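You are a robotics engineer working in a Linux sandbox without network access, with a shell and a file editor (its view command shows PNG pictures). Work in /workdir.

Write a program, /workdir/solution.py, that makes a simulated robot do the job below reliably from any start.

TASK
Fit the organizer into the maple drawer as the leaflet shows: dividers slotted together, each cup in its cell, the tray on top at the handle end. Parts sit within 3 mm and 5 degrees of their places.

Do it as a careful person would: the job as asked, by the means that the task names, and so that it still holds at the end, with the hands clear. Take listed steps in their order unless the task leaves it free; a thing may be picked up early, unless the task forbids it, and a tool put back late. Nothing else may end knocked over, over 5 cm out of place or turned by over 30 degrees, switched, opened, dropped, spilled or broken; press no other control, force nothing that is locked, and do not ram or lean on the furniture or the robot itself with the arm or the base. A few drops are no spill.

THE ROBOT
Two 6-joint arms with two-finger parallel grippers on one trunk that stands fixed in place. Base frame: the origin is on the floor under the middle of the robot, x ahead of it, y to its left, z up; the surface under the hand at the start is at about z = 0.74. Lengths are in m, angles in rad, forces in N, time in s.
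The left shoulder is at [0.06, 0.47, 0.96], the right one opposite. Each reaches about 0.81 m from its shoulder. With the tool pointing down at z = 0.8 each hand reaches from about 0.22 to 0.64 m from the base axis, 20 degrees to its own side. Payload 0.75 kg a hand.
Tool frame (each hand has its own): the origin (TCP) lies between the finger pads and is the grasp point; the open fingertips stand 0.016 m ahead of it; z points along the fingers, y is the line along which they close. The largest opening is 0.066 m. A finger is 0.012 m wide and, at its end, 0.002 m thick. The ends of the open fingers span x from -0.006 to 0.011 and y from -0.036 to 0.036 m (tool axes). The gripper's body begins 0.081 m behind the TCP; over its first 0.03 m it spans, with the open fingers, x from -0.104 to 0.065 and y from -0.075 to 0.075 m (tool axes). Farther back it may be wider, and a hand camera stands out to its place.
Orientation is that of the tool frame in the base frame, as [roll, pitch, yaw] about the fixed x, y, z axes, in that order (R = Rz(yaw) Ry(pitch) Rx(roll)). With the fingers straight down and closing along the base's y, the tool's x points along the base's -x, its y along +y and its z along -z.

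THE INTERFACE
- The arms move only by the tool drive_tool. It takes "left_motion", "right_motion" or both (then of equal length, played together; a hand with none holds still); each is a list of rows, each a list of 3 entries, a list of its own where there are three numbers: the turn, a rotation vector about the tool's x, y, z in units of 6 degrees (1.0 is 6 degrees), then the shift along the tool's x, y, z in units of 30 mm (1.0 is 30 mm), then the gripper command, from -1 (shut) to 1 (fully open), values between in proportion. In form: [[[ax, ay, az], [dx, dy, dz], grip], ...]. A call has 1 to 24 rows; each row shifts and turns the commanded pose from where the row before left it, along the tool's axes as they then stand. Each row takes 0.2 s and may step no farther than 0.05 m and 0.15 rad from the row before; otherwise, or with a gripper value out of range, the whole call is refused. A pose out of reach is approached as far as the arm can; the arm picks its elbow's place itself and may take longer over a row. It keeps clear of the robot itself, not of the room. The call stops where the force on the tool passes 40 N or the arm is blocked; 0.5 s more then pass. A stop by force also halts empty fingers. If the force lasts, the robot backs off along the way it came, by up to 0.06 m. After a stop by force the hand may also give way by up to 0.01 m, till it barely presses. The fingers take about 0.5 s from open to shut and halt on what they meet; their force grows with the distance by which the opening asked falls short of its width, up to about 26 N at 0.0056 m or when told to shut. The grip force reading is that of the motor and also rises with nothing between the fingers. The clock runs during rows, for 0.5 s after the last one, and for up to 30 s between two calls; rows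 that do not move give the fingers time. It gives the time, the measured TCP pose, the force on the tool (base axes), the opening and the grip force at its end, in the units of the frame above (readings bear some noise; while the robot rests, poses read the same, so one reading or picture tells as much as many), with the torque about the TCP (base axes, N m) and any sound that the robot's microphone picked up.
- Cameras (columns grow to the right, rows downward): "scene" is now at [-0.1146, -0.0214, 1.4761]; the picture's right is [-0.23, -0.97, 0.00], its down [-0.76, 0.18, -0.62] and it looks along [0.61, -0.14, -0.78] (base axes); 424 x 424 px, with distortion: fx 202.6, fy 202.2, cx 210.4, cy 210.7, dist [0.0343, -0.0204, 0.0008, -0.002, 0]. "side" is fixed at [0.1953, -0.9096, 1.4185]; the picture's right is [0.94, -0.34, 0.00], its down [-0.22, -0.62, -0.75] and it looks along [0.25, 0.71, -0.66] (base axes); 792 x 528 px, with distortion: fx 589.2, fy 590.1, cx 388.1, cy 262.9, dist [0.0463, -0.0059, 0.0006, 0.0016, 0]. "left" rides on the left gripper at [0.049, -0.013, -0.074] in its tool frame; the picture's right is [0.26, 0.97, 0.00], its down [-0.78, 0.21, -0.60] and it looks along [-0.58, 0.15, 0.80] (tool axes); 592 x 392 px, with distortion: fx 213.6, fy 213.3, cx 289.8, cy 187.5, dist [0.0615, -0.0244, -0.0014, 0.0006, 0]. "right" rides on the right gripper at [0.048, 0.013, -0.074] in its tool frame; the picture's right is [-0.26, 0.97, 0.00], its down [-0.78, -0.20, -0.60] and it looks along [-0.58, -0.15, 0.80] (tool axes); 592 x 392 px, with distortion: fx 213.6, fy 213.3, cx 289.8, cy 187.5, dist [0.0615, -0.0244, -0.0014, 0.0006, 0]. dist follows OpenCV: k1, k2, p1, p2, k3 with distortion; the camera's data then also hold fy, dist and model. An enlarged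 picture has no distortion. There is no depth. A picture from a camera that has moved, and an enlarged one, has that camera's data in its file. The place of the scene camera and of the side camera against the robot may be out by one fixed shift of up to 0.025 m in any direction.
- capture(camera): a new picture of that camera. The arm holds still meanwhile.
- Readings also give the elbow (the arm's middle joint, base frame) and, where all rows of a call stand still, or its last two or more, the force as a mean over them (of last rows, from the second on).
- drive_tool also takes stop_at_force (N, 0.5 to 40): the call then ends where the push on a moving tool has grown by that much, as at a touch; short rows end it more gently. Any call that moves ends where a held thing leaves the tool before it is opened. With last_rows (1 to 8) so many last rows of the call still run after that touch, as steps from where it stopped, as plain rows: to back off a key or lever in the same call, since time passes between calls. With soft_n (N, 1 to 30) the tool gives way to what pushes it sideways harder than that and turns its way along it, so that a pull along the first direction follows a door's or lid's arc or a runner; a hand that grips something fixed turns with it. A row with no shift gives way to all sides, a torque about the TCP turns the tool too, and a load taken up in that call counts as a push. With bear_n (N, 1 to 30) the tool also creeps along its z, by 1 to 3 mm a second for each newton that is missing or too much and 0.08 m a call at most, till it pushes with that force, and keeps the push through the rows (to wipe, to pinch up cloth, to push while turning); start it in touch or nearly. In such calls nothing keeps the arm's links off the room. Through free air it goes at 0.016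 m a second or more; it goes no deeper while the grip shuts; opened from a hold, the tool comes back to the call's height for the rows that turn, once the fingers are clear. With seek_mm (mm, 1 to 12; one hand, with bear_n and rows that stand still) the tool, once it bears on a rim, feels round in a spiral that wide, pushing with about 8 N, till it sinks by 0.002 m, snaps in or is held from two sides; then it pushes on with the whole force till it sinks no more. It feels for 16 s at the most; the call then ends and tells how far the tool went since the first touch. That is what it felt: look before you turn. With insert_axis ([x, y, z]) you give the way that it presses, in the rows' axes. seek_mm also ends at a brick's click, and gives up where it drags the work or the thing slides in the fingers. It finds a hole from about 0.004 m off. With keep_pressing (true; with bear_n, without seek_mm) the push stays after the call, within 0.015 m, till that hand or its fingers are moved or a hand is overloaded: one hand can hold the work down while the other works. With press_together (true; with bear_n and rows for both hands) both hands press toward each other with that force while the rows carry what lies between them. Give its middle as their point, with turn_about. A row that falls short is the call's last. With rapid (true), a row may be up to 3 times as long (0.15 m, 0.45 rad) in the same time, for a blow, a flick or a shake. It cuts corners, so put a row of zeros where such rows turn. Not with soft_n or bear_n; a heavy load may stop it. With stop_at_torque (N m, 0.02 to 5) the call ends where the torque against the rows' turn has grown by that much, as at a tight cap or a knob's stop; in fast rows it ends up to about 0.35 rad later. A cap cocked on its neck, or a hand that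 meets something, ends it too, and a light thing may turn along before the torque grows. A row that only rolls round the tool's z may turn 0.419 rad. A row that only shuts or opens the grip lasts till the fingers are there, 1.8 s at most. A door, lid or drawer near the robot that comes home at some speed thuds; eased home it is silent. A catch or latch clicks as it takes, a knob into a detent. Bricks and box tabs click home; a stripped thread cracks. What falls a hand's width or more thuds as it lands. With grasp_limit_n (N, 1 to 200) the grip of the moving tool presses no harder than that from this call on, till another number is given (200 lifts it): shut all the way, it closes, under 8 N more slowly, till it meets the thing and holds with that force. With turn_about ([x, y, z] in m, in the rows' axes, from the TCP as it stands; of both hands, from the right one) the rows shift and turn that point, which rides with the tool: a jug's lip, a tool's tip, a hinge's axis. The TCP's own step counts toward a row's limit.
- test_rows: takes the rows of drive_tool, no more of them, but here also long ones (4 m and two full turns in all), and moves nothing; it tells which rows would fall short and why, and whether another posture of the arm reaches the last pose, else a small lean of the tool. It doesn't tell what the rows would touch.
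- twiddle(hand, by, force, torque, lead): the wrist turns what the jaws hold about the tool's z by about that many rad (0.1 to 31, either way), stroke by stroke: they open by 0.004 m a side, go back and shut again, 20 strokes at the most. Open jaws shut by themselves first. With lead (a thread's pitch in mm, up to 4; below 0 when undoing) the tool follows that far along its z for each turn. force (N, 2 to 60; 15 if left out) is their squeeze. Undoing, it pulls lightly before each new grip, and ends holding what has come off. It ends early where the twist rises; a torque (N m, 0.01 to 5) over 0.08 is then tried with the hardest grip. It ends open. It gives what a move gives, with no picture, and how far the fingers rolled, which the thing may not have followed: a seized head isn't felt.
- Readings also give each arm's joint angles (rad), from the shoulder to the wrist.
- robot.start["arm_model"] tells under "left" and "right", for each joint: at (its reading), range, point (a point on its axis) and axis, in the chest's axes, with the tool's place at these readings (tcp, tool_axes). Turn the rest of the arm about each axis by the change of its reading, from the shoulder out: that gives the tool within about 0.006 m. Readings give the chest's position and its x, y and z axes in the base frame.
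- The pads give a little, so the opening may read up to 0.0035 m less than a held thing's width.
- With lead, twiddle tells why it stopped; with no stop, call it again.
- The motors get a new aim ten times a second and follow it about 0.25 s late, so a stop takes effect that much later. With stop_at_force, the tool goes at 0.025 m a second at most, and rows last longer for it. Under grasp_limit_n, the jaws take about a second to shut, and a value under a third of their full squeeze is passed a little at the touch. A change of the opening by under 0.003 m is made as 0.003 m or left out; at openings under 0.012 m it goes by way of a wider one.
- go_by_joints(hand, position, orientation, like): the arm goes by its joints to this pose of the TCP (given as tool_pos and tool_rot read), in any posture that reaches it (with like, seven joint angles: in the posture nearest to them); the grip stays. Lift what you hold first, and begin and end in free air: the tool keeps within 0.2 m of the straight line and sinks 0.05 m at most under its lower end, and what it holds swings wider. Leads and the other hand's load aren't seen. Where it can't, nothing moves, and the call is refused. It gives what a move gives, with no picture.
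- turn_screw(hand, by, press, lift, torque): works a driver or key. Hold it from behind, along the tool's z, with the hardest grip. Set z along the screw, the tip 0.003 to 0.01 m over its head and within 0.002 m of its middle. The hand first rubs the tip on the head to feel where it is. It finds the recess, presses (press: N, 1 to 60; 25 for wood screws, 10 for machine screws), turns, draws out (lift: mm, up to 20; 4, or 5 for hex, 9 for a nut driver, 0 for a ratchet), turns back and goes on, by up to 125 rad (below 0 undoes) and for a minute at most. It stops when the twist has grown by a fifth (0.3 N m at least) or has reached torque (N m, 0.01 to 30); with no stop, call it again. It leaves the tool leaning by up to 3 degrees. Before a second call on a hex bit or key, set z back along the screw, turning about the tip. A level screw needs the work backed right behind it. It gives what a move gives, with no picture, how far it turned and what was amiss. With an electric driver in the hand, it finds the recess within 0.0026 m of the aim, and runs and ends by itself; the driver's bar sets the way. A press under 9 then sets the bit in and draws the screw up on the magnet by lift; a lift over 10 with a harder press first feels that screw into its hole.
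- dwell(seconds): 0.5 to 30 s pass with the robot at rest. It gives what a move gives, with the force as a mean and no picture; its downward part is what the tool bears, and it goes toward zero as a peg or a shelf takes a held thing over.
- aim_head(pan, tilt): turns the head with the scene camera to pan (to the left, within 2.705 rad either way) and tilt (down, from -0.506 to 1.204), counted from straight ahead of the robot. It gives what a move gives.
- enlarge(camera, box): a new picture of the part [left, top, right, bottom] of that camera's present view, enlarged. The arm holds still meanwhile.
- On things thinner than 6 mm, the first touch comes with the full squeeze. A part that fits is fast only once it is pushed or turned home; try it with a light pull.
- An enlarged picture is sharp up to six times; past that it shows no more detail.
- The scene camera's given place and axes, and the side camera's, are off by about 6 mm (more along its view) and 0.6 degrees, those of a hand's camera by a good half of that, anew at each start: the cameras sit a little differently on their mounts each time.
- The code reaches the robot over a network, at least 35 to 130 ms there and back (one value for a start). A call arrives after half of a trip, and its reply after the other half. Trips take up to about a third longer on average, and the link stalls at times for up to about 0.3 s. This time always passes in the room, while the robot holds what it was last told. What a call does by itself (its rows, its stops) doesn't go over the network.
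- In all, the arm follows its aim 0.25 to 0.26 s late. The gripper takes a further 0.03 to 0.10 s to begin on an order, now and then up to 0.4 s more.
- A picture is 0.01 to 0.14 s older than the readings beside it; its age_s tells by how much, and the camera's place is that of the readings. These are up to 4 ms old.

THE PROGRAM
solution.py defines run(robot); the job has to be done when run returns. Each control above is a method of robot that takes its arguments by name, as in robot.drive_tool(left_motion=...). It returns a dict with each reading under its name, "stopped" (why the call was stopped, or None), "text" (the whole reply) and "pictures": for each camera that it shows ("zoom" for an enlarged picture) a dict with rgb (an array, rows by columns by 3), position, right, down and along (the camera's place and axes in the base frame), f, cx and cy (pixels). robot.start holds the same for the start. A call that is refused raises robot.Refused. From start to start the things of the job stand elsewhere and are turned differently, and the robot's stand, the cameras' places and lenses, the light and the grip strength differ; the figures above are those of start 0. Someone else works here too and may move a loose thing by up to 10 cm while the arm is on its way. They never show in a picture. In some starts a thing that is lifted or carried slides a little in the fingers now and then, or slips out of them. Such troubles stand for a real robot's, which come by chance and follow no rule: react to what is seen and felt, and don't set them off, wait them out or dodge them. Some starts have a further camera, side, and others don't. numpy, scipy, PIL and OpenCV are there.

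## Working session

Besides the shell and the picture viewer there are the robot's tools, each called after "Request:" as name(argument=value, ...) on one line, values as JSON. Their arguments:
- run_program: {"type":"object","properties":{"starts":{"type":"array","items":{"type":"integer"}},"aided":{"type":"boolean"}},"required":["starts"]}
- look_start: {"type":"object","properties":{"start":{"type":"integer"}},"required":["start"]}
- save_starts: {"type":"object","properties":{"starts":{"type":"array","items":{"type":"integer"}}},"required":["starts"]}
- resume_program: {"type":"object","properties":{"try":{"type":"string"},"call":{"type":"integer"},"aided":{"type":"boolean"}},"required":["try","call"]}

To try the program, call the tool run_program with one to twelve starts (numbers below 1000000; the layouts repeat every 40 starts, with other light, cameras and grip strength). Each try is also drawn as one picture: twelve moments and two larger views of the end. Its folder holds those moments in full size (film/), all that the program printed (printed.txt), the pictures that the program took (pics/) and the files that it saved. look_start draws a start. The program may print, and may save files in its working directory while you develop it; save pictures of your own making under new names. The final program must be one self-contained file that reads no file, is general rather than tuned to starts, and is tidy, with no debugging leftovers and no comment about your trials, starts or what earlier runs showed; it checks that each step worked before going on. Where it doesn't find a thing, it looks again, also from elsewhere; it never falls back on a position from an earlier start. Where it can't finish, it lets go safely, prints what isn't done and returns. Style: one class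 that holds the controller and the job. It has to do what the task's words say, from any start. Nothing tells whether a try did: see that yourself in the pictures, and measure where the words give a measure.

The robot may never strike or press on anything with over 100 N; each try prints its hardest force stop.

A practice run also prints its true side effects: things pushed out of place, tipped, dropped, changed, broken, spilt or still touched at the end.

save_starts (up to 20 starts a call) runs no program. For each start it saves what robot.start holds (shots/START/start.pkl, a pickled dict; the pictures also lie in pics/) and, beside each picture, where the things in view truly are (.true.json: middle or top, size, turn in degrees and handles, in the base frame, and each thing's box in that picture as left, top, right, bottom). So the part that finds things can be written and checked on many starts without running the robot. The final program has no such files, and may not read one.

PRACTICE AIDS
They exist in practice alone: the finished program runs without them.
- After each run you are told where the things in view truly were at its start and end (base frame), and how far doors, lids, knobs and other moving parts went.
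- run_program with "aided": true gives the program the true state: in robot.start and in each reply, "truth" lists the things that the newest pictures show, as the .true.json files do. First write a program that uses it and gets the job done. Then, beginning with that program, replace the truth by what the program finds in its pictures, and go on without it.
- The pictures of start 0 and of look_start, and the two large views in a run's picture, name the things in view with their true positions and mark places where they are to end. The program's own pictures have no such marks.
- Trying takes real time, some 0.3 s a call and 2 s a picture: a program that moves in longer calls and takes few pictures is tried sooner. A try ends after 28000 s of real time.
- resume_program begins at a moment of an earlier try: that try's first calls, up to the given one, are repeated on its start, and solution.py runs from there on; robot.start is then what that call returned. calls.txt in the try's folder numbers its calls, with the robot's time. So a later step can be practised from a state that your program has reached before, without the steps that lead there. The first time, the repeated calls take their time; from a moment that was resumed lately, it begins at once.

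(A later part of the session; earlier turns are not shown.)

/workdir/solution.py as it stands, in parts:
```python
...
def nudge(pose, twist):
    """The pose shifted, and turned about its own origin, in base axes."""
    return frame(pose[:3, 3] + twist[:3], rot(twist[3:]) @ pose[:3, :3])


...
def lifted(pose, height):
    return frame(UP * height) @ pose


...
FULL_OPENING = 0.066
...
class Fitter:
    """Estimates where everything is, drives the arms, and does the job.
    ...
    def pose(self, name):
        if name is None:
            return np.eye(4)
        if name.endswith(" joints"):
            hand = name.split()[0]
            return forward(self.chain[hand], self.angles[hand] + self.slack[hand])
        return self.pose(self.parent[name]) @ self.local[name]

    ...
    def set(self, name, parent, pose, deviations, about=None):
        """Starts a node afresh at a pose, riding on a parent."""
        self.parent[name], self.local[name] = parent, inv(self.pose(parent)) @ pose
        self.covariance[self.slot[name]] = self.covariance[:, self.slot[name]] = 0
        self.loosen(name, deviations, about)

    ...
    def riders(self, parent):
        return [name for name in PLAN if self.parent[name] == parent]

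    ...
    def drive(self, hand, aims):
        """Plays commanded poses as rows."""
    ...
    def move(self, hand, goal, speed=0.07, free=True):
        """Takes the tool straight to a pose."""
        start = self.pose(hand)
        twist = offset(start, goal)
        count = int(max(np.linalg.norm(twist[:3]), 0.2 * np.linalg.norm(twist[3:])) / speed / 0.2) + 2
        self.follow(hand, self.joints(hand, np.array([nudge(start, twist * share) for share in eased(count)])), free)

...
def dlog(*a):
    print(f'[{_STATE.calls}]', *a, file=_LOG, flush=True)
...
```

```bash
cd /workdir; tail -c +29001 src/e_job.py; cat src/z_dev.py; cat build.sh
```

```text
nter(), False
        while not checked:
            name = "drawer" if len(self.eyes) < 3 else next(iter(self.undone()), "last look")
            self.attempt = tries[name]
            tries[name] += 1
            if self.attempt == TRIES:
                break
            try:
                if name == "drawer":
                    self.prepare()
                elif name in PLAN:
                    self.install(name)
                else:
                    self.survey("drawer")
                    self.inspect(*self.unlocked())
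                    checked = not self.undone()
            except (RuntimeError, self.robot.Refused) as trouble:
                print(f"{name}: {trouble}")
                for hand in HANDS:
                    with suppress(RuntimeError):
                        if not self.riders(hand):
                            self.retire(hand)
        for hand in HANDS:
            with suppress(RuntimeError):
                for name in self.riders(hand):
                    self.set_down(name)
                self.retire(hand)
        print("Not done: " + ", ".join(self.undone()) if self.undone() else "Every part is in its place.")


def run(robot):
    Fitter(robot).work()


# ======================= development only
import pickle, time, traceback, sys, os
np.set_printoptions(suppress=True, linewidth=220, precision=2)
_LOG = open('dev.txt', 'w')
_STATE = Record(calls=0, truth=None, n=0, t=0, fits=[], moves=[], snaps=[], looks=[])
def dlog(*a):
    print(f'[{_STATE.calls}]', *a, file=_LOG, flush=True)
def _bare(r): return {a: (b if a != 'pictures' else {c: {d: e for d, e in p.items() if d != 'rgb'} for c, p in b.items()}) for a, b in r.items()}
class _Rec:
    def __init__(s, robot):
        s._r = robot; s.start = robot.start; s.Refused = robot.Refused; s.log = []
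    def __getattr__(s, name):
        def call(**k):
            r = getattr(s._r, name)(**k); _STATE.calls += 1
            if r.get('truth') and r.get('pictures'): _STATE.truth = r['truth']
            _STATE.t = r.get('time_s', _STATE.t); _STATE.reply = r
            for p in (r.get('pictures') or {}).values(): p['call'] = _STATE.calls
            s.log.append((name, k, _bare(r)))
            odd = [l for l in r.get('text', '').split('\n') if any(w in l for w in ('reach', 'short', 'sound', 'heard', 'thud'))]
            if r.get('stopped') or odd: dlog('REPLY', name, r.get('stopped'), '|', odd)
            return r
        return call
_KIND = {'maple drawer case': 'drawer', 'long divider': 'long', 'cross divider': 'cross', 'blue organizer cup': 'blue', 'white organizer cup': 'white', 'sliding top tray': 'tray', 'divider board': 'rack'}
def _wrap(name, after=None, before=None):
    old = getattr(Fitter, name)
    def new(self, *a, **k):
        t0 = time.time(); pre = before(self, *a, **k) if before else None
        r = old(self, *a, **k)
        if after: after(self, r, time.time() - t0, pre, *a, **k)
        return r
    setattr(Fitter, name, new)
def _tw(t): return str(np.round(t / spread(1, 1), 1))
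def _short(n): return ''.join(w[0] for w in n.split()) if ' ' in n else n
def _draw(v, r):
    scale = 1.5 if v.rgb.shape[1] < 700 else 1
    im = cv2.resize(v.rgb[..., ::-1], None, fx=scale, fy=scale, interpolation=cv2.INTER_CUBIC)
    m = cv2.resize(v.free.astype(np.uint8), None, fx=scale, fy=scale, interpolation=cv2.INTER_NEAREST)
    cv2.drawContours(im, cv2.findContours(m, cv2.RETR_LIST, cv2.CHAIN_APPROX_SIMPLE)[0], -1, (255, 128, 0), 1)
    if r is not None:
        for u, n, g in zip(r.edges.pixel, r.edges.normal, r.good):
            t = n[::-1] * [1, -1]; a = (u + .5 - 2 * t) * scale - .5; b = (u + .5 + 2 * t) * scale - .5
            cv2.line(im, tuple((a * 16).astype(int).tolist()), tuple((b * 16).astype(int).tolist()), (0, 255, 0) if g else (0, 0, 255), 1, cv2.LINE_AA, 4)
    return im
def _true(self, n):
    if not _STATE.truth: return ''
    T = _STATE.truth['things'] if isinstance(_STATE.truth, dict) else _STATE.truth
    c = self.corners(n).mean(0) if n != 'drawer' else apply(self.pose(n), np.array([-.0275, 0, .05]))
    t = min((t for t in T if _KIND.get(t['name']) == self.kind[n]), key=lambda t: np.linalg.norm(c - t['centre']), default=None)
    return '' if t is None else f" vs truth {np.round((c - t['centre']) * 1e3).astype(int)} tilt {t.get('tilt')}"
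def _rel(self, n):
    if n in PLAN and 'drawer' not in self.lost:
        t = offset(np.eye(4), inv(self.nearest_place(n)) @ self.pose(n))
        if np.abs(t[:2]).max() < .03:
            J = adjoint(inv(self.pose(n))) @ (self.influence(n) - self.influence('drawer'))
            return ' rel ' + _tw(t) + ' sd ' + str(np.round(np.sqrt(np.diag(J @ self.covariance @ J.T)) / spread(1, 1), 1))
    return ''
def _m1(self, r, dt, pre, views, names, *a, **k): _STATE.looks.append((r, views))
_wrap('measure', _m1)
ESTIMATE = ('parent', 'local', 'slack', 'covariance')
def _snap(self): return deepcopy({k: vars(self)[k] for k in (*ESTIMATE, 'angles', 'width', 'lost', 'eyes', 'keep_out', 'grip', 'opening', 'focus', 'attempt')})
def _w0(self, pictures, names, *a, **k):
    _STATE.looks = []; return _snap(self)
def _w1(self, r, dt, pre, pictures, names, guesses, *a, **k):
    n = names[0]; L = _STATE.looks; best, views = [l for l in L if hasattr(l[0], 'estimate')][-1]
    if views:
        ims = []
        for j, v in enumerate(views.values()):
            sel = best.edges.pair // len(names) == j if hasattr(best, 'edges') else None
            ims.append(_draw(v, None if sel is None else Record(edges=pick(best.edges, sel), good=best.good[sel])))
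        H = max(i.shape[0] for i in ims)
        cv2.imwrite(f'fit{_STATE.calls:03d}.jpg', np.hstack([cv2.copyMakeBorder(i, 0, H - i.shape[0], 0, 0, 0) for i in ims]), [cv2.IMWRITE_JPEG_QUALITY, 80])
    dlog(f'  look {dt:.1f}s', ''.join(c[0] for c in views), ' '.join(_short(x) + ':' + '/'.join(f'{100 * s:.0f}' for s in best.share[:, j]) for j, x in enumerate(names)).replace('drawer', 'D'), f'= {r[n]:.2f}',
         [round(l[0].merit) for l in L], 'inn', _tw(offset(np.eye(4), inv(pre['local'][n]) @ self.local[n])) if n not in self.lost else np.round(self.pose(n)[:3, 3], 3), _rel(self, n), _true(self, n))
    _STATE.snaps.append(dict(call=_STATE.calls, names=list(names), pre=pre, post=_snap(self), pictures={c: {d: e for d, e in p.items() if d != 'rgb'} for c, p in pictures.items()}))
_wrap('weigh', _w1, _w0)
def _f1(self, r, dt, pre, hand, postures, *a, **k):
    c = self.chain[hand]; e = offset(forward(c, postures[-1]), forward(c, self.angles[hand]))
    dlog(f'    mv {hand[0]} n{len(postures)} d{np.linalg.norm(forward(c, postures[-1])[:3, 3] - forward(c, pre)[:3, 3]) * 1e3:.1f} err', np.round(e[:3] * 1e3, 1), 'q', np.round((self.angles[hand] - postures[-1]) * 1e3).astype(int), 'w', self.width[hand])
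    _STATE.moves.append((hand, pre, postures[-1], self.angles[hand], len(postures), _STATE.calls, _STATE.t))
_wrap('follow', _f1, lambda self, hand, *a, **k: self.angles[hand].copy())
def _g(g):
    T = g.pose
    return f'tip {np.round(apply(T, FINGERTIP) * 1e3)} z {np.round(T[:3, 2], 2)} w {getattr(g, "width", 0) * 1e3:.0f}'
_wrap('plan', lambda self, r, dt, pre, name: dlog(f'PLAN {name} {dt:.1f}s cost {r.cost:.1f}', r.hand, _g(r.grasp), 'RELAY' if hasattr(r, 'relay') else f'z {r.place[2, 3]:.3f}' if r.meeting is None else f'> {_g(r.second)} at {np.round(r.meeting[:3, 3], 2)}'))
for _n in ('grasp', 'hand_over', 'put', 'calibrate', 'press', 'locate', 'install', 'inspect', 'set_down', 'forget', 'enter', 'let_go', 'drag'):
    _wrap(_n, None, lambda self, *a, _n=_n, **k: dlog(_n.upper(), [x for x in a if isinstance(x, (str, bool))], f't={_STATE.t}'))
_wrap('locate', None, lambda self, name, view: _STATE.snaps.append(dict(call=_STATE.calls, locate=name, pre=_snap(self))))
_wrap('calibrate', lambda self, r, dt, pre, hand: dlog('  slack', np.round(self.slack[hand] * 1e3), 'mount', _tw(offset(self.mount[hand], self.local[hand + ' camera'])), 'trim', np.round(self.trim[hand] * 1e3).tolist()))
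_wrap('jaws', lambda self, r, dt, pre, hand, o: dlog('    jaws', hand, round(o, 3), self.width[hand]))
_wrap('travel', lambda self, r, dt, pre, hand, goal: dlog(f'    travel {hand} {dt:.1f}s', np.round(goal, 2)))
_print = print
def print(*a, **k):
    _print(*a, **k)
    if 'file' not in k:
        dlog('PRINT', *a); _STATE.n += 1
        if _STATE.n == _LIMIT: raise KeyError('dev abort')
_LIMIT = 7
def run(robot):
    rec = _Rec(robot); t0 = time.time(); c0 = time.process_time()
    f = Fitter(rec)
    try: f.work()
    except Exception:
        dlog(traceback.format_exc()); _print(traceback.format_exc()[-600:])
    finally:
        _print('real', round(time.time() - t0), 'cpu', round(time.process_time() - c0), 'calls', _STATE.calls, 'sim', _STATE.t)
        pickle.dump(dict(log=rec.log, moves=_STATE.moves, snaps=_STATE.snaps, start=_bare(robot.start)), open('log.pkl', 'wb'))
#!/bin/bash
# build.sh [final]
cd /workdir
if [ "$1" = final ]; then cat src/[a-y]_*.py > solution.py; else cat src/[a-z]_*.py > solution.py; fi
python -m py_compile solution.py && wc -l solution.py
```

```bash
cd /workdir; grep -l 'slipped' runs/*/dev.txt runs/*/*/dev.txt 2>/dev/null | head -30; ls runs | tail -40 | tr '\n' ' '; cat dev/t45.py
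```

```text
runs/016_start34/dev.txt
runs/020_start121/dev.txt
runs/020_start123/dev.txt
010_start37 010_start4 011_start4 012_start4 013_start0 013_start11 013_start31 013_start4 014_start0 014_start11 014_start31 014_start4 015_start0 015_start11 015_start31 015_start4 016_start13 016_start17 016_start34 016_start7 017_start47 017_start54 017_start56 017_start73 018_start114 018_start87 018_start94 018_start96 019_start101 019_start118 019_start85 019_start98 020_start121 020_start122 020_start123 020_start126 020_start135 020_start139 020_start153 020_start156 # whole-job dry run of plans and travels on the true layouts
from lib import *
def dry(s,rng=None):
    f=staged(s); out=[]; worst=[30,'']; cur=['']
    def follow(h,q,free=True):
        if sys._getframe(1).f_code.co_name=='travel':
            c=f.clearance(h,q)*1e3; m=c[len(c)//5:len(c)-len(c)//5].min()
            if m<worst[0]: worst[:]=m,cur[0]+' '+sys._getframe(2).f_code.co_name
        f.angles[h]=q[-1]
    def jaws(h,o): f.opening[h]=o; f.width[h]=o or cur[1].width
    f.follow=follow; f.jaws=jaws; f.confirm=lambda n:np.zeros(6); f.watch=lambda *a:None
    g0=f.grasp
    def grasp(n,h,g): cur[1:]=[g]; g0(n,h,g)
    f.grasp=grasp
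    def survey(*a): f.lost.clear()
    f.survey=survey
    def inspect(n): f.attend(f.corners(n).mean(0)); f.set(n,'drawer',f.nearest_place(n),spread(1,1))
    f.inspect=inspect
    for n in PLAN:
        cur[0]=n
        if rng and 'divider' not in n:
            P=f.pose(n)
            for _ in range(40):
                a=rng.uniform(0,7); r=rng.uniform(.04,.1); Q=flat(P[0,3]+r*np.cos(a),P[1,3]+r*np.sin(a),TABLE_Z+.003,np.arctan2(P[1,0],P[0,0])+rng.uniform(-.3,.3))
                if distance(apply(Q,SHAPES[f.kind[n]].points[::8])+.01*UP,f.obstacles(n)[3:]).min()>.012 and Q[0,3]>.3: f.set(n,None,Q,spread(1,1)); break
        for f.attempt in range(4):
            try: f.install(n); break
            except RuntimeError as e: out.append(f'{n}: {e} {np.round(f.pose(n)[:2,3],2)}')
        else: f.lost.clear(); f.set(n,'drawer',f.pose('drawer')@PLAN[n][1],spread(1,1))
    print(s,'min clear',round(worst[0]),worst[1],out,flush=True)
for s in map(int,sys.argv[2:]): dry(s,np.random.default_rng(s+100*int(sys.argv[1])) if int(sys.argv[1]) else None)
```

```bash
cd /workdir; for r in 016_start34 020_start121 020_start123; do echo == $r; grep -n -B8 -A6 'slipped' runs/$r/dev.txt | cut -c1-200 | head -40; done; grep -i -h 'slip\|slid\|moved\|someone' runs/020_start12[13]/*.txt | grep -v '^\[' | head
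```

```text
== 016_start34
175-[141]     mv l n4 d30.5 err [ 0.1  0.2 -1.8] q [ -2   7  -3   7   1 -12] w 0.0261
176-[144]   look 2.1s S rack:0.83/229 sld:0.75/73 fcd:0.91/76 scd:0.92/79 | L rack:0.85/144 sld:0.76/133 fcd:0.99/83 scd:0.95/128 | R rack:0.96/124 sld:0.85/67 fcd:0.98/90 scd:0.93/60 = 0.87 [804, 804
177-[145]     mv l n4 d28.2 err [ 5.5 -1.   3.6] q [ -3  -3 -14  20   5 -19] w 0.0261
178-[146]     mv l n2 d6.5 err [ 0.1 -0.1  0.9] q [ -3  -3   1  18  -1 -20] w 0.0261
179-[149]   look 2.1s S rack:0.82/221 sld:0.71/76 fcd:0.91/76 scd:0.91/78 | L rack:0.78/105 sld:0.73/139 fcd:0.98/41 scd:0.93/108 | R rack:0.95/129 sld:0.72/60 fcd:0.96/91 scd:0.95/60 = 0.84 [741, 742
180-[150]     jaws left 0.0 0.0051
181-[151] REPLY drive_tool stopped in row 10 (left hand): the held thing left the tool; the commanded pose is now the measured one | []
182-[151] FORGET ['second long divider'] t=275.4
183:[151] PRINT second long divider: it slipped out of the fingers
184-[153]     mv l n24 d235.4 err [ 0.9  2.4 -0.8] q [-6 -3  6 -3 -5  8] w 0.0
185-[153]     travel left 9.9s [ 0.71 -0.14  1.64 -0.35  1.66  0.71]
186-[154]     jaws left 0.066 0.0657
187-[154]     jaws right 0.066 0.066
188-[154] INSTALL ['second long divider'] t=285.6
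189-[155]     mv l n4 d2.5 err [ 1.1 -0.4  2. ] q [-1 -4 -2 -1 -7 -1] w 0.0657
== 020_start121
114-[76]     mv l n2 d2.6 err [-0.   1.  -1.3] q [-2  2  3 -3 -4 12] w 0.0259
115-[79]   look 3.0s slr rack:88/61/70 fld:73/81/92 sld:90/81/93 fcd:93/61/97 scd:85/79/91 = 0.73 [392, 388] inn [-0.   0.1  0.  -0.   0.  -0. ]   vs truth [-3 -6  1] tilt 0
116-[80]     mv l n4 d28.8 err [ 1.  -1.   1.5] q [ 1 -1 -4  0  4  0] w 0.0259
117-[81]     mv l n2 d2.0 err [-0.2 -0.1 -0.3] q [  1   0   3 -13  -3  18] w 0.0259
118-[84]   look 3.0s slr rack:85/50/90 fld:73/69/91 sld:70/78/89 fcd:92/81/97 scd:81/73/86 = 0.68 [350, 347] inn [-0.1  0.1  0.  -0.   0.  -0. ]   vs truth [-3 -6  1] tilt 0
119-[85]     jaws left 0.0 0.0051
120-[86] REPLY drive_tool stopped in row 7 (left hand): the held thing left the tool; the commanded pose is now the measured one | []
121-[86] FORGET ['first long divider'] t=191.3
122:[86] PRINT first long divider: it slipped out of the fingers
123-[87]     mv l n6 d59.8 err [-1.6  1.6 -2.8] q [1 3 4 1 4 3] w 0.0
124-[88]     mv l n12 d241.0 err [-0.6 -0.5 -0.1] q [ 0  2 -1  4  4 -5] w 0.0
125-[88]     travel left 3.8s [ 0.27 -0.25  1.76  0.36  1.5   0.22]
126-[89]     jaws left 0.066 0.0659
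127-[89]     jaws right 0.066 0.0659
128-[89] INSTALL ['first long divider'] t=198.2
== 020_start123
173-[149]   look 2.4s slr rack:83/82/89 sld:80/81/76 fcd:72/93/90 scd:80/65/93 = 0.83 [382, 384] inn [-0.3  0.2 -0.  -0.   0.   0. ]   vs truth [ 1 -3  0] tilt 0
174-[150]     mv l n4 d30.4 err [ 0.2 -1.5  1.4] q [ 3 -2 -3  1  4  0] w 0.026
175-[153]   look 2.4s slr rack:80/70/85 sld:67/78/78 fcd:69/99/90 scd:80/95/93 = 0.77 [345, 345] inn [ 0.1 -0.1  0.   0.   0.  -0. ]   vs truth [ 1 -3  0] tilt 0
176-[154]     mv l n4 d31.1 err [0.6 0.  0.8] q [ 1 -1 -1 -5  2  2] w 0.026
177-[157]   look 5.5s slr rack:79/73/88 sld:60/73/75 fcd:71/72/90 scd:86/96/88 = 0.79 [312, 312] inn [-0.1  0.1  0.  -0.   0.   0. ]   vs truth [ 1 -3  0] tilt 0
178-[158]     jaws left 0.0 0.0052
179-[159] REPLY drive_tool stopped in row 8 (left hand): the held thing left the tool; the commanded pose is now the measured one | []
180-[159] FORGET ['second long divider'] t=319.9
181:[159] PRINT second long divider: it slipped out of the fingers
182-[161]     mv l n20 d257.1 err [-1.8 -1.7 -1.5] q [ 5  0  4  5  1 -7] w 0.0
183-[161]     travel left 9.6s [ 0.53 -0.3   1.77 -0.07  1.42  0.53]
184-[162]     jaws left 0.066 0.066
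185-[162]     jaws right 0.066 0.0658
186-[162] INSTALL ['second long divider'] t=329.0
187-[163]     mv l n4 d3.5 err [ 0.9 -0.6 -0.4] q [ 2  6 -4 -3  2  1] w 0.066
first long divider: it slipped out of the fingers
second long divider: it slipped out of the fingers
```

```bash
cd /workdir; cat > src/zz_drop.py.off <<'EOF'


# ======================= development only: parts are dropped on purpose, to practise the recovery
_DROP = __DROP__
_ONLY = __ONLY__
_LIMIT = 14
_dropped = set()
_lift = Fitter.lift
def _lift_and_drop(self, hand):
    name = self.riders(hand)[0]
    if name in _DROP and name not in _dropped:
        _dropped.add(name)
        rng = np.random.default_rng(int(abs(self.robot.start['left_tool_pos'][0]) * 1e4) + len(_dropped))
        rise, aside = rng.uniform(*_DROP[name][0]), rng.uniform(*_DROP[name][1]) * rng.choice([-1, 1])
        self.move(hand, lifted(self.pose(hand), rise))
        tilt = rng.uniform(*_DROP[name][2]) * rng.choice([-1, 1])
        P = self.pose(name); ax = int(name == 'tray')
        self.move(hand, nudge(self.pose(hand), np.r_[aside * P[:3, 1 - ax], tilt * P[:3, ax]]))
        dlog('DROP', name, round(rise, 3), round(aside, 3), round(tilt, 2))
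        self.robot.drive_tool(**{hand + '_motion': [[[0, 0, 0], [0, 0, 0], 2 * self.grip[hand].opening / FULL_OPENING - 1]] * 5})
        self.drive(hand, [self.aim[hand]] * 4)
    _lift(self, hand)
Fitter.lift = _lift_and_drop
_unlocked = Fitter.unlocked
Fitter.unlocked = lambda self: [n for n in _unlocked(self) if n in _ONLY]
EOF
cat > mkdrop.sh <<'EOF'
#!/bin/bash
cd /workdir; ./build.sh
python - "$1" "$2" <<'PY'
import sys
s=open('/workdir/src/zz_drop.py.off').read().replace('__DROP__',sys.argv[1]).replace('__ONLY__',sys.argv[2])
open('/workdir/solution.py','a').write(s)
PY
python -m py_compile solution.py
EOF
chmod +x mkdrop.sh; cp -r src src_old9
./mkdrop.sh "{'first long divider': ((.04,.09),(.005,.015),(0,.1)), 'first cross divider': ((.04,.09),(.005,.015),(0,.1))}" "list(PLAN)[:3]"; tail -25 solution.py | head -8
```

```text
1727 solution.py


# ======================= development only: parts are dropped on purpose, to practise the recovery
_DROP = {'first long divider': ((.04,.09),(.005,.015),(0,.1)), 'first cross divider': ((.04,.09),(.005,.015),(0,.1))}
_ONLY = list(PLAN)[:3]
_LIMIT = 14
_dropped = set()
_lift = Fitter.lift
```

Request:
run_program(starts=[160,162,165,171], aided=true)

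```text
start 160: the program ran to its end; ended at 1234 s after 783 calls; force stops 0; side effects: none; picture: runs/021_start160/film.png
truly, at the start (base frame, m): maple drawer case middle [0.45, -0.177, 0.79], turned 90.0 degrees; long divider middle [0.455, 0.25, 0.766], turned 19.0 degrees; cross divider middle [0.482, 0.17, 0.766], turned 19.0 degrees; long divider middle [0.469, 0.21, 0.766], turned 19.0 degrees; cross divider middle [0.496, 0.131, 0.766], turned 19.0 degrees; blue organizer cup middle [0.582, -0.431, 0.776], turned -43.0 degrees; white organizer cup middle [0.344, -0.465, 0.776], turned 14.0 degrees; sliding top tray middle [0.469, -0.547, 0.757], turned -86.0 degrees; divider board middle [0.476, 0.19, 0.75], turned -71.0 degrees; cup board middle [0.466, -0.5, 0.743], turned -86.0 degrees
truly, at the end (base frame, m): maple drawer case middle [0.425, -0.185, 0.79], turned 85.0 degrees; long divider middle [0.393, -0.154, 0.768], turned 85.0 degrees; cross divider middle [0.482, 0.172, 0.766], turned 19.0 degrees; long divider middle [0.463, -0.162, 0.768], turned 85.0 degrees; cross divider middle [0.485, 0.158, 0.777], turned 19.0 degrees; blue organizer cup middle [0.582, -0.431, 0.776], turned -43.0 degrees; white organizer cup middle [0.344, -0.465, 0.776], turned 14.0 degrees; sliding top tray middle [0.469, -0.547, 0.757], turned -86.0 degrees; cup board middle [0.466, -0.5, 0.743], turned -86.0 degrees; divider board middle [0.475, 0.191, 0.75], turned -71.0 degrees
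first long divider: it slipped out of the fingers
first cross divider: it slipped out of the fingers
first cross divider: no sight of the first cross divider
first cross divider: no way to carry it
first cross divider: no way to carry it
first cross divider: no way to carry it
first cross divider: no way to carry it
first cross divider: it has moved
first cross divider: the fingers didn't close on it
Not done: first cross divider
real 2342 cpu 483 calls 783 sim 1234.2

start 162: the program ran to its end; ended at 1252 s after 609 calls; force stops 0; side effects: none; picture: runs/021_start162/film.png
truly, at the start (base frame, m): maple drawer case middle [0.554, -0.025, 0.79], turned -92.0 degrees; long divider middle [0.529, 0.346, 0.766], turned -4.0 degrees; cross divider middle [0.524, 0.262, 0.766], turned -4.0 degrees; long divider middle [0.526, 0.304, 0.766], turned -4.0 degrees; cross divider middle [0.521, 0.22, 0.766], turned -4.0 degrees; blue organizer cup middle [0.697, -0.342, 0.775], turned -168.0 degrees; white organizer cup middle [0.522, -0.291, 0.776], turned -39.0 degrees; sliding top tray middle [0.615, -0.435, 0.757], turned -98.0 degrees; divider board middle [0.525, 0.283, 0.75], turned -94.0 degrees; cup board middle [0.54, -0.359, 0.743], turned -89.0 degrees
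truly, at the end (base frame, m): maple drawer case middle [0.554, -0.025, 0.79], turned -92.0 degrees; long divider middle [0.529, 0.346, 0.766], turned -4.0 degrees; cross divider middle [0.524, 0.262, 0.766], turned -4.0 degrees; long divider middle [0.524, 0.291, 0.763], turned -4.0 degrees; cross divider middle [0.521, 0.22, 0.766], turned -4.0 degrees; blue organizer cup middle [0.697, -0.342, 0.775], turned -168.0 degrees; white organizer cup middle [0.522, -0.291, 0.776], turned -39.0 degrees; sliding top tray middle [0.615, -0.435, 0.757], turned -98.0 degrees; divider board middle [0.525, 0.283, 0.75], turned -94.0 degrees; cup board middle [0.54, -0.359, 0.743], turned -89.0 degrees
first long divider: it slipped out of the fingers
first long divider: no sight of the first long divider
first long divider: no sight of the first long divider
first long divider: no way to carry it
first long divider: no way to carry it
first long divider: the first long divider is the other way round
first long divider: no way to carry it
first long divider: it has moved
Not done: first long divider, second long divider, first cross divider
real 2409 cpu 754 calls 609 sim 1252.0

start 165: the program ran to its end; ended at 547 s after 360 calls; force stops 0; side effects: none; picture: runs/021_start165/film.png
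truly, at the start (base frame, m): maple drawer case middle [0.475, -0.022, 0.79], turned 90.0 degrees; long divider middle [0.421, 0.4, 0.766], turned 6.0 degrees; cross divider middle [0.429, 0.317, 0.766], turned 6.0 degrees; long divider middle [0.425, 0.358, 0.766], turned 6.0 degrees; cross divider middle [0.434, 0.275, 0.766], turned 6.0 degrees; blue organizer cup middle [0.584, -0.348, 0.776], turned 97.0 degrees; white organizer cup middle [0.407, -0.284, 0.776], turned 124.0 degrees; sliding top tray middle [0.521, -0.434, 0.757], turned -104.0 degrees; divider board middle [0.427, 0.337, 0.75], turned -84.0 degrees
truly, at the end (base frame, m): maple drawer case middle [0.476, -0.023, 0.79], turned 90.0 degrees; long divider middle [0.441, 0.004, 0.768], turned 90.0 degrees; cross divider middle [0.429, 0.316, 0.766], turned 6.0 degrees; long divider middle [0.511, 0.005, 0.768], turned 90.0 degrees; cross divider middle [0.476, 0.089, 0.768], turned 0.0 degrees; blue organizer cup middle [0.584, -0.348, 0.776], turned 97.0 degrees; white organizer cup middle [0.407, -0.284, 0.776], turned 124.0 degrees; sliding top tray middle [0.521, -0.434, 0.757], turned -104.0 degrees; divider board middle [0.427, 0.337, 0.75], turned -84.0 degrees; cup board middle [0.532, -0.388, 0.743], turned -104.0 degrees
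first long divider: it slipped out of the fingers
first cross divider: it slipped out of the fingers
Every part is in its place.
real 1049 cpu 161 calls 360 sim 543.9

start 171: the program ran to its end; ended at 614 s after 399 calls; force stops 0; side effects: none; picture: runs/021_start171/film.png
truly, at the start (base frame, m): maple drawer case middle [0.598, -0.096, 0.79], turned -94.0 degrees; long divider middle [0.526, 0.298, 0.766], turned -4.0 degrees; cross divider middle [0.521, 0.214, 0.766], turned -4.0 degrees; long divider middle [0.523, 0.256, 0.766], turned -4.0 degrees; cross divider middle [0.518, 0.172, 0.766], turned -4.0 degrees; blue organizer cup middle [0.672, -0.39, 0.776], turned -87.0 degrees; white organizer cup middle [0.4, -0.335, 0.773], turned -95.0 degrees; sliding top tray middle [0.62, -0.482, 0.757], turned 90.0 degrees; divider board middle [0.522, 0.235, 0.75], turned -94.0 degrees
truly, at the end (base frame, m): maple drawer case middle [0.599, -0.096, 0.79], turned -94.0 degrees; long divider middle [0.632, -0.126, 0.768], turned -94.0 degrees; cross divider middle [0.521, 0.214, 0.766], turned -4.0 degrees; long divider middle [0.562, -0.121, 0.768], turned -94.0 degrees; cross divider middle [0.591, -0.208, 0.768], turned 176.0 degrees; blue organizer cup middle [0.672, -0.39, 0.776], turned -87.0 degrees; white organizer cup middle [0.4, -0.335, 0.773], turned -95.0 degrees; sliding top tray middle [0.62, -0.482, 0.757], turned 90.0 degrees; divider board middle [0.522, 0.235, 0.75], turned -94.0 degrees; cup board middle [0.573, -0.425, 0.743], turned -93.0 degrees
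first long divider: it slipped out of the fingers
first cross divider: it slipped out of the fingers
Every part is in its place.
real 1179 cpu 143 calls 399 sim 609.8
```

```bash
cd /workdir; for r in 160 162; do echo == $r; sed -n '/DROP/,$p' runs/021_start$r/dev.txt | cut -c1-210 | grep -v ' mv \|travel\|jaws' | awk '/DROP/{c++} {print}' | tail -n 60; done; ls runs/021_start160/film
```

```text
== 160
[566]   look 2.1s slr fcd:62/1/7 = 0.23 [-24, -16, -18] inn [ 0.22 -0.18  0.74]   vs truth [-261 -335  -17] tilt 43
[569]   look 1.0s slr fcd:59/4/3 = 0.22 [-20] inn [ 0.22 -0.03  0.75]   vs truth [-264 -193  -10] tilt 43
[574]   look 3.4s slr fcd:74/11/21 = 0.35 [-25, -27, -16, -23] inn [ 0.35 -0.07  0.72]   vs truth [-148 -236  -40] tilt 43
[579]   look 3.1s slr fcd:72/65/84 = 0.73 [64, 21, 51, -32, 61, 37] inn [ 0.69 -0.11  0.74]   vs truth [ 197 -269  -20] tilt 43
[584]   look 3.9s slr fcd:44/32/38 = 0.37 [-9, -14, -2, -3] inn [ 0.36 -0.21  0.71]   vs truth [-135 -368  -53] tilt 43
[589]   look 4.7s slr fcd:79/92/0 = 0.84 [36, -38, 45, 1, 36, -36, 0, -10, 36, -23] inn [0.46 0.02 0.75]   vs truth [ -21 -153  -43] tilt 43
[594]   look 1.5s slr fcd:93/68/60 = 0.73 [53, 66] inn [33.7  1.8 18.1 -6.5 -1.4  0.1]   vs truth [ 196 -304   -5] tilt 43
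[594] FORGET ['first cross divider'] t=879.0
[594] PRINT first cross divider: no way to carry it
[594] INSTALL ['first cross divider'] t=879.0
[597] LOCATE ['first cross divider'] t=879.0
[600]   look 1.0s slr fcd:67/91/43 = 0.66 [36] inn [ 0.69 -0.15  0.75]   vs truth [ 199 -310   -8] tilt 43
[605]   look 0.5s slr fcd:26/6/8 = 0.13 [-42] inn [0.74 0.04 0.74]   vs truth [ 254 -122  -14] tilt 43
[610]   look 0.5s slr fcd:28/4/6 = 0.12 [-40] inn [ 0.83 -0.3   0.74]   vs truth [ 346 -456  -14] tilt 43
[615]   look 1.5s slr fcd:59/2/4 = 0.22 [-19, -21] inn [ 0.22 -0.17  0.75]   vs truth [-264 -328   -9] tilt 43
[620]   look 1.6s slr fcd:58/3/3 = 0.21 [-18, -21] inn [0.22 0.04 0.74]   vs truth [-262 -118  -14] tilt 43
[625]   look 5.8s slr fcd:96/64/50 = 0.69 [56, -4, 59, 62, 63, 66, 49, 36, 49, -10] inn [ 0.68 -0.11  0.76]   vs truth [ 182 -270    0] tilt 43
[630]   look 5.4s slr fcd:91/30/5 = 0.59 [-25, -57, -56, 52, 2, 0, 1, -24, -58, -48] inn [ 0.22 -0.11  0.94]   vs truth [-259 -272  149] tilt 43
[635]   look 3.4s slr fcd:88/55/0 = 0.70 [43, -27, 40, 6, 35, -44, 40, -21] inn [0.45 0.02 0.75]   vs truth [ -33 -142  -51] tilt 43
[640]   look 4.8s slr fcd:81/14/64 = 0.52 [7, -22, 15, -11, -44, -39, -52, -50] inn [ 0.35 -0.21  0.72]   vs truth [-145 -368  -41] tilt 43
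[645]   look 0.9s slr fcd:96/63/51 = 0.69 [57, 62] inn [ 7.7 -0.1  1.1  0.2  1.5  0.2]   vs truth [ 183 -278    1] tilt 43
[645] FORGET ['first cross divider'] t=977.7
[645] PRINT first cross divider: no way to carry it
[645] INSTALL ['first cross divider'] t=977.7
[648] LOCATE ['first cross divider'] t=977.7
[651]   look 0.9s slr fcd:53/91/27 = 0.56 [33] inn [ 0.69 -0.11  0.75]   vs truth [ 194 -273   -6] tilt 43
[656]   look 0.6s slr fcd:32/5/8 = 0.15 [-41, -43] inn [0.69 0.02 0.74]   vs truth [ 208 -136  -14] tilt 43
[661]   look 0.3s slr fcd:68/23/10 = 0.31 [-1] inn [0.43 0.02 0.74]   vs truth [ -55 -142  -13] tilt 43
[666]   look 1.8s slr fcd:59/5/5 = 0.23 [-20, -21, -24] inn [ 0.22 -0.13  0.74]   vs truth [-263 -285  -16] tilt 43
[671]   look 0.7s slr fcd:43/7/19 = 0.23 [-45, -27] inn [ 0.82 -0.25  0.74]   vs truth [ 331 -407  -14] tilt 43
[676]   look 4.0s slr fcd:92/61/58 = 0.69 [51, 50, 56, 19, 51, 44, 49, 25] inn [ 0.68 -0.1   0.76]   vs truth [ 207 -256  -32] tilt 43
[681]   look 6.1s slr fcd:46/73/75 = 0.64 [7, 16, -67, -43, -25, -34, -54, -60, 58, -20] inn [ 0.33 -0.09  0.78]   vs truth [-152 -245  -15] tilt 43
[686]   look 3.7s slr fcd:81/89/0 = 0.84 [38, -37, 2, -8, -1, -8, 38, -40, 37, -16] inn [ 0.46 -0.01  0.71]   vs truth [ -23 -152  -47] tilt 43
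[691]   look 4.2s slr fcd:63/38/57 = 0.52 [-64, -16, 0, -18, 5, -24] inn [ 0.35 -0.23  0.72]   vs truth [-143 -391  -44] tilt 43
[694] LOCATE ['first cross divider'] t=1075.1
[697]   look 0.7s slr fcd:72/48/44 = 0.54 [12] inn [ 0.68 -0.11  0.75]   vs truth [ 189 -273  -11] tilt 43
[702]   look 1.6s slr fcd:32/98/15 = 0.48 [44, 25, 11] inn [0.75 0.43 0.74]   vs truth [267 255 -11] tilt 4
[707]   look 0.4s slr fcd:29/18/12 = 0.19 [-34] inn [ 0.69 -0.18  0.74]   vs truth [ 201 -335  -14] tilt 43
[712]   look 0.4s slr fcd:11/13/9 = 0.11 [-37] inn [ 0.84 -0.25  0.74]   vs truth [ 358 -407  -14] tilt 43
[717]   look 0.8s slr fcd:59/62/4 = 0.41 [16] inn [0.66 0.42 0.76]   vs truth [181 242  11] tilt 4
[722]   look 2.8s slr fcd:72/64/60 = 0.64 [70, 41, 62, 57, 64, 16] inn [ 0.73 -0.21  0.74]   vs truth [ 228 -371  -21] tilt 43
[727]   look 3.9s slr fcd:83/62/59 = 0.67 [52, 12, 45, -11, 44, 42, 62, 43] inn [ 0.68 -0.11  0.76]   vs truth [ 207 -267  -30] tilt 43
[732]   look 5.5s slr fcd:2/91/23 = 0.38 [11, 9, 15, 18, 10, 3, 18, -1, 17, -3] inn [0.73 0.45 0.7 ]   vs truth [249 282 -82] tilt 4
[735]   look 5.4s slr fcd:31/90/20 = 0.46 [17, 14, 29, 16, 9, 1, 15, -25, -53, -59] inn [0.85 0.44 0.73]   vs truth [365 273 -59] tilt 4
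[740]   look 0.6s slr fcd:51/65/62 = 0.59 [42, 54] inn [-10.3   0.   -2.8   0.2   1.5  -0.2]   vs truth [ 227 -361  -23] tilt 43
[740] PLAN first cross divider 0.2s cost 3.2 right tip [60.  0. 17.] z [-0.17  0.   -0.98] w 6 z 0.008
[740] GRASP ['first cross divider', 'right'] t=1177.9
[746]   look 0.5s slr fcd:66/63/64 = 0.64 [52, 36] inn [ 2.4 -0.  -0.5 -0.1 -0.3  0. ]   vs truth [ 228 -363  -24] tilt 43
[752]   look 0.8s slr fcd:88/70/60 = 0.69 [26, 38] inn [-25.4   2.1   4.2   0.8   1.2  -0.2]   vs truth [ 220 -340  -20] tilt 43
[752] PRINT first cross divider: it has moved
[755] INSTALL ['first cross divider'] t=1201.0
[758]   look 1.1s slr fcd:100/72/62 = 0.75 [43, 56] inn [-46.   -0.2  -1.4   0.1  -1.3   0. ]   vs truth [ 207 -295  -20] tilt 43
[758] PLAN first cross divider 0.2s cost 3.3 right tip [90.  0. 17.] z [ 0.34  0.   -0.94] w 6 z 0.008
[758] GRASP ['first cross divider', 'right'] t=1201.0
[764]   look 0.4s slr fcd:100/68/28 = 0.51 [29, 34] inn [ 0.5  0.1 -0.3 -0.1 -0.3  0.1]   vs truth [ 208 -295  -21] tilt 43
[770]   look 0.5s slr fcd:67/73/61 = 0.66 [42, 46] inn [-0.8  0.2  2.5 -0.1 -0.1  0. ]   vs truth [ 206 -295  -19] tilt 43
[776]   look 0.4s slr fcd:67/65/62 = 0.63 [38, 41] inn [ 0.6 -0.  -0.2  0.1 -0.1 -0. ]   vs truth [ 206 -295  -19] tilt 43
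[779] FORGET ['first cross divider'] t=1224.4
[779] PRINT first cross divider: the fingers didn't close on it
[783] PRINT Not done: first cross divider
== 162
[404]   look 1.3s slr fld:31/3/4 = 0.13 [-44, -43, -42, -41] inn [0.3  0.03 0.74]   vs truth [-228 -261    0] tilt 90
[409]   look 1.2s slr fld:32/12/6 = 0.17 [-46, -35, -36, -29] inn [ 0.32 -0.4   0.74]   vs truth [-208 -690    0] tilt 90
[414]   look 6.3s slr fld:84/77/67 = 0.75 [-32, -1, -19, -12, 39, 3, 47, -19, 2, -44] inn [ 0.45 -0.04  0.72]   vs truth [ -80 -326  -29] tilt 90
[418]   look 5.1s slr fld:55/37/35 = 0.42 [1, -42, -6, -35, -14, -39, -25, -29] inn [0.44 0.02 0.74]   vs truth [ -94 -267  -10] tilt 90
[423]   look 6.1s slr fld:42/29/7 = 0.26 [-42, -56, -38, -42, -31, -56, -38, -29, -28, -42] inn [ 0.41 -0.14  0.77]   vs truth [-103 -432   -5] tilt 90
[428]   look 3.0s slr fld:0/9/15 = 0.08 [-47, -60, -42, -57, -44, -54, -47, -62, -47, -60] inn [0.31 0.08 0.77]   vs truth [-233 -208   -4] tilt 90
[431] LOCATE ['first long divider'] t=862.7
[434]   look 0.8s slr fld:44/25/52 = 0.40 [14] inn [ 0.43 -0.06  0.73]   vs truth [ -95 -354  -12] tilt 90
[439]   look 1.2s slr fld:6/31/4 = 0.14 [-39, -42, -42, -41, -43] inn [ 0.75 -0.18  0.74]   vs truth [ 229 -472    0] tilt 90
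[443]   look 1.3s slr fld:10/26/5 = 0.13 [-55, -56, -54, -49] inn [ 0.81 -0.22  0.74]   vs truth [ 290 -514    0] tilt 90
[448]   look 0.5s slr fld:6/3/3 = 0.04 [-75] inn [0.85 0.03 0.74]   vs truth [ 326 -259    0] tilt 90
[452]   look 1.0s slr fld:4/6/6 = 0.05 [-58, -51, -63] inn [ 0.81 -0.05  0.74]   vs truth [ 284 -339    0] tilt 90
[457]   look 6.4s slr fld:70/10/23 = 0.34 [0, -14, -8, -34, -12, -10, -22, -30, -42, -33] inn [ 0.41 -0.03  0.78]   vs truth [-101 -323   -3] tilt 90
[461]   look 3.4s slr fld:39/16/23 = 0.26 [-2, -36, -40, -49, -8, -45, -32, -45, -29, -53] inn [0.42 0.11 0.77]   vs truth [ -94 -179   -4] tilt 90
[465]   look 1.8s slr fld:23/6/17 = 0.15 [-67, -51, -64, -57, -61, -51] inn [0.44 0.05 0.8 ]   vs truth [-104 -244   33] tilt 90
[468]   look 2.1s slr fld:24/35/53 = 0.37 [-11, -46, 0, -45] inn [0.43 0.04 0.75]   vs truth [ -84 -256  -31] tilt 90
[470] LOCATE ['first long divider'] t=941.8
[473]   look 0.9s slr fld:69/71/66 = 0.68 [71] inn [ 0.44 -0.06  0.74]   vs truth [ -95 -353   -6] tilt 90
[478]   look 0.9s slr fld:5/12/25 = 0.14 [-56, -48, -41] inn [ 0.8  -0.16  0.78]   vs truth [ 271 -453    0] tilt 90
[483]   look 0.7s slr fld:7/31/15 = 0.17 [-24, -38] inn [ 0.45 -0.46  0.74]   vs truth [ -73 -750    0] tilt 90
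[488]   look 0.8s slr fld:8/12/8 = 0.09 [-40, -35, -37] inn [ 0.76 -0.18  0.74]   vs truth [ 238 -472    0] tilt 90
[493]   look 3.5s slr fld:71/55/56 = 0.60 [34, 26, 30, 14] inn [ 0.44 -0.02  0.74]   vs truth [ -92 -315   -7] tilt 90
[496]   look 5.1s slr fld:77/63/50 = 0.62 [56, -42, 38, -13, 36, -2, -31, -48, -29, -47] inn [ 0.42 -0.06  0.77]   vs truth [ -95 -350  -10] tilt 90
[499]   look 4.7s slr fld:67/73/55 = 0.64 [8, 13, 58, 13, -35, -21, 31, -38, -33, -33] inn [ 0.42 -0.02  0.78]   vs truth [ -97 -309    0] tilt 90
[502]   look 2.2s slr fld:39/52/33 = 0.41 [-60, -40, -56, -51, -53, 2] inn [0.41 0.   0.8 ]   vs truth [-103 -292   16] tilt 90
[506]   look 3.9s slr fld:56/35/52 = 0.47 [-31, -41, 10, -34, -11, -9, -15, -36, -27, -51] inn [0.44 0.14 0.76]   vs truth [ -73 -149  -26] tilt 90
[510]   look 0.9s slr fld:72/83/59 = 0.70 [64, 79] inn [-0.2  1.7 -5.1  0.2 -0.1  0.1]   vs truth [ -92 -353  -10] tilt 90
[510] FORGET ['first long divider'] t=1024.3
[510] PRINT first long divider: no way to carry it
[510] INSTALL ['first long divider'] t=1024.3
[513] LOCATE ['first long divider'] t=1024.3
[516]   look 1.0s slr fld:55/48/57 = 0.52 [11] inn [ 0.44 -0.06  0.74]   vs truth [ -84 -351   -7] tilt 90
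[521]   look 1.1s slr fld:33/2/3 = 0.12 [-47, -50, -62] inn [0.3  0.03 0.74]   vs truth [-226 -264    0] tilt 90
[525]   look 2.2s slr fld:45/1/6 = 0.17 [-49, -41, -46] inn [0.3  0.13 0.74]   vs truth [-222 -164   -7] tilt 90
[530]   look 1.1s slr fld:42/7/10 = 0.20 [-36, -43, -52, -38] inn [ 0.85 -0.32  0.74]   vs truth [ 327 -612    0] tilt 90
[536]   look 0.5s slr fld:29/8/13 = 0.17 [-48] inn [0.25 0.4  0.74]   vs truth [-282   52   -3] tilt 0
[541]   look 6.8s slr fld:85/46/48 = 0.59 [-28, 7, 3, -2, 14, -34, 11, -31, 40, -23] inn [ 0.42 -0.06  0.77]   vs truth [ -92 -351  -14] tilt 90
[544]   look 5.4s slr fld:75/72/56 = 0.67 [-38, -25, -29, -22, -53, -64, -34, -27, -60, 57] inn [ 0.44 -0.06  0.74]   vs truth [ -95 -354   -6] tilt 90
[548]   look 3.7s slr fld:43/26/32 = 0.33 [4, -11, -35, -54, -14, -37, -16, -62, -36, -50] inn [0.43 0.11 0.77]   vs truth [ -84 -179  -10] tilt 90
[553]   look 3.6s slr fld:9/12/14 = 0.12 [-43, -59, -39, -51, -44, -53, -42, -57, -54, -68] inn [0.31 0.08 0.77]   vs truth [-233 -208   -4] tilt 90
[558] PRINT first long divider: the first long divider is the other way round
[558] INSTALL ['first long divider'] t=1130.0
[561]   look 0.8s slr fld:72/78/64 = 0.70 [69, 69] inn [-0.3  0.4  0.1  0.4 -0.1 -0.2]   vs truth [ -96 -355   -5] tilt 90
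[561] FORGET ['first long divider'] t=1130.0
[561] PRINT first long divider: no way to carry it
[561] INSTALL ['first long divider'] t=1130.0
[564] LOCATE ['first long divider'] t=1130.0
[567]   look 0.9s slr fld:41/41/57 = 0.46 [17] inn [ 0.43 -0.08  0.73]   vs truth [ -95 -370  -11] tilt 90
[572]   look 2.6s slr fld:66/53/79 = 0.65 [40, 48, 42, 47, 33] inn [ 0.67 -0.77  0.74]   vs truth [  148 -1053    -2] tilt 90
[576]   look 1.1s slr fld:57/55/67 = 0.59 [30, 26] inn [ 0.79 -0.76  0.74]   vs truth [  265 -1050     1] tilt 90
[582]   look 1.1s slr fld:30/4/6 = 0.13 [-43, -42, -51] inn [ 0.3  -0.01  0.74]   vs truth [-226 -304    0] tilt 90
[586]   look 1.4s slr fld:33/3/7 = 0.14 [-42, -46, -34, -35] inn [0.3  0.09 0.74]   vs truth [-226 -200    0] tilt 90
[591]   look 7.0s slr fld:90/71/49 = 0.69 [4, -24, -24, 4, 42, -9, -31, -13, 19, -22] inn [ 0.45 -0.05  0.72]   vs truth [ -82 -340  -26] tilt 90
[596]   look 5.0s slr fld:58/68/94 = 0.75 [39, 34, 30, 29, 70, 56, 52, 47, 59, 43] inn [ 0.66 -0.74  0.77]   vs truth [  133 -1022    23] tilt 90
[599]   look 0.7s slr fld:65/42/94 = 0.66 [51, 65] inn [-15.6  -0.   -5.3  -0.    8.6  -0. ]   vs truth [  120 -1026    19] tilt 90
[599] PLAN first long divider 5.6s cost 19.8 right tip [-130.    0.   17.] z [ 0.57  0.   -0.82] w 6 > tip [-20.   0.  17.] z [ 0.42  0.   -0.91] w 6 at [0.28 0.15 0.96]
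[599] GRASP ['first long divider', 'right'] t=1214.5
[605]   look 1.1s slr fld:55/37/91 = 0.59 [0, 17] inn [  6.3 -13.6  -8.    0.6   3.1  -0.5]   vs truth [  126 -1042    23] tilt 90
[605] PRINT first long divider: it has moved
[609] PRINT Not done: first long divider, second long divider, first cross divider
00_0s.png
01_48s.png
02_85s.png
03_139s.png
04_201s.png
05_288s.png
06_367s.png
07_519s.png
08_734s.png
09_986s.png
10_1099s.png
11_1234s.png
```

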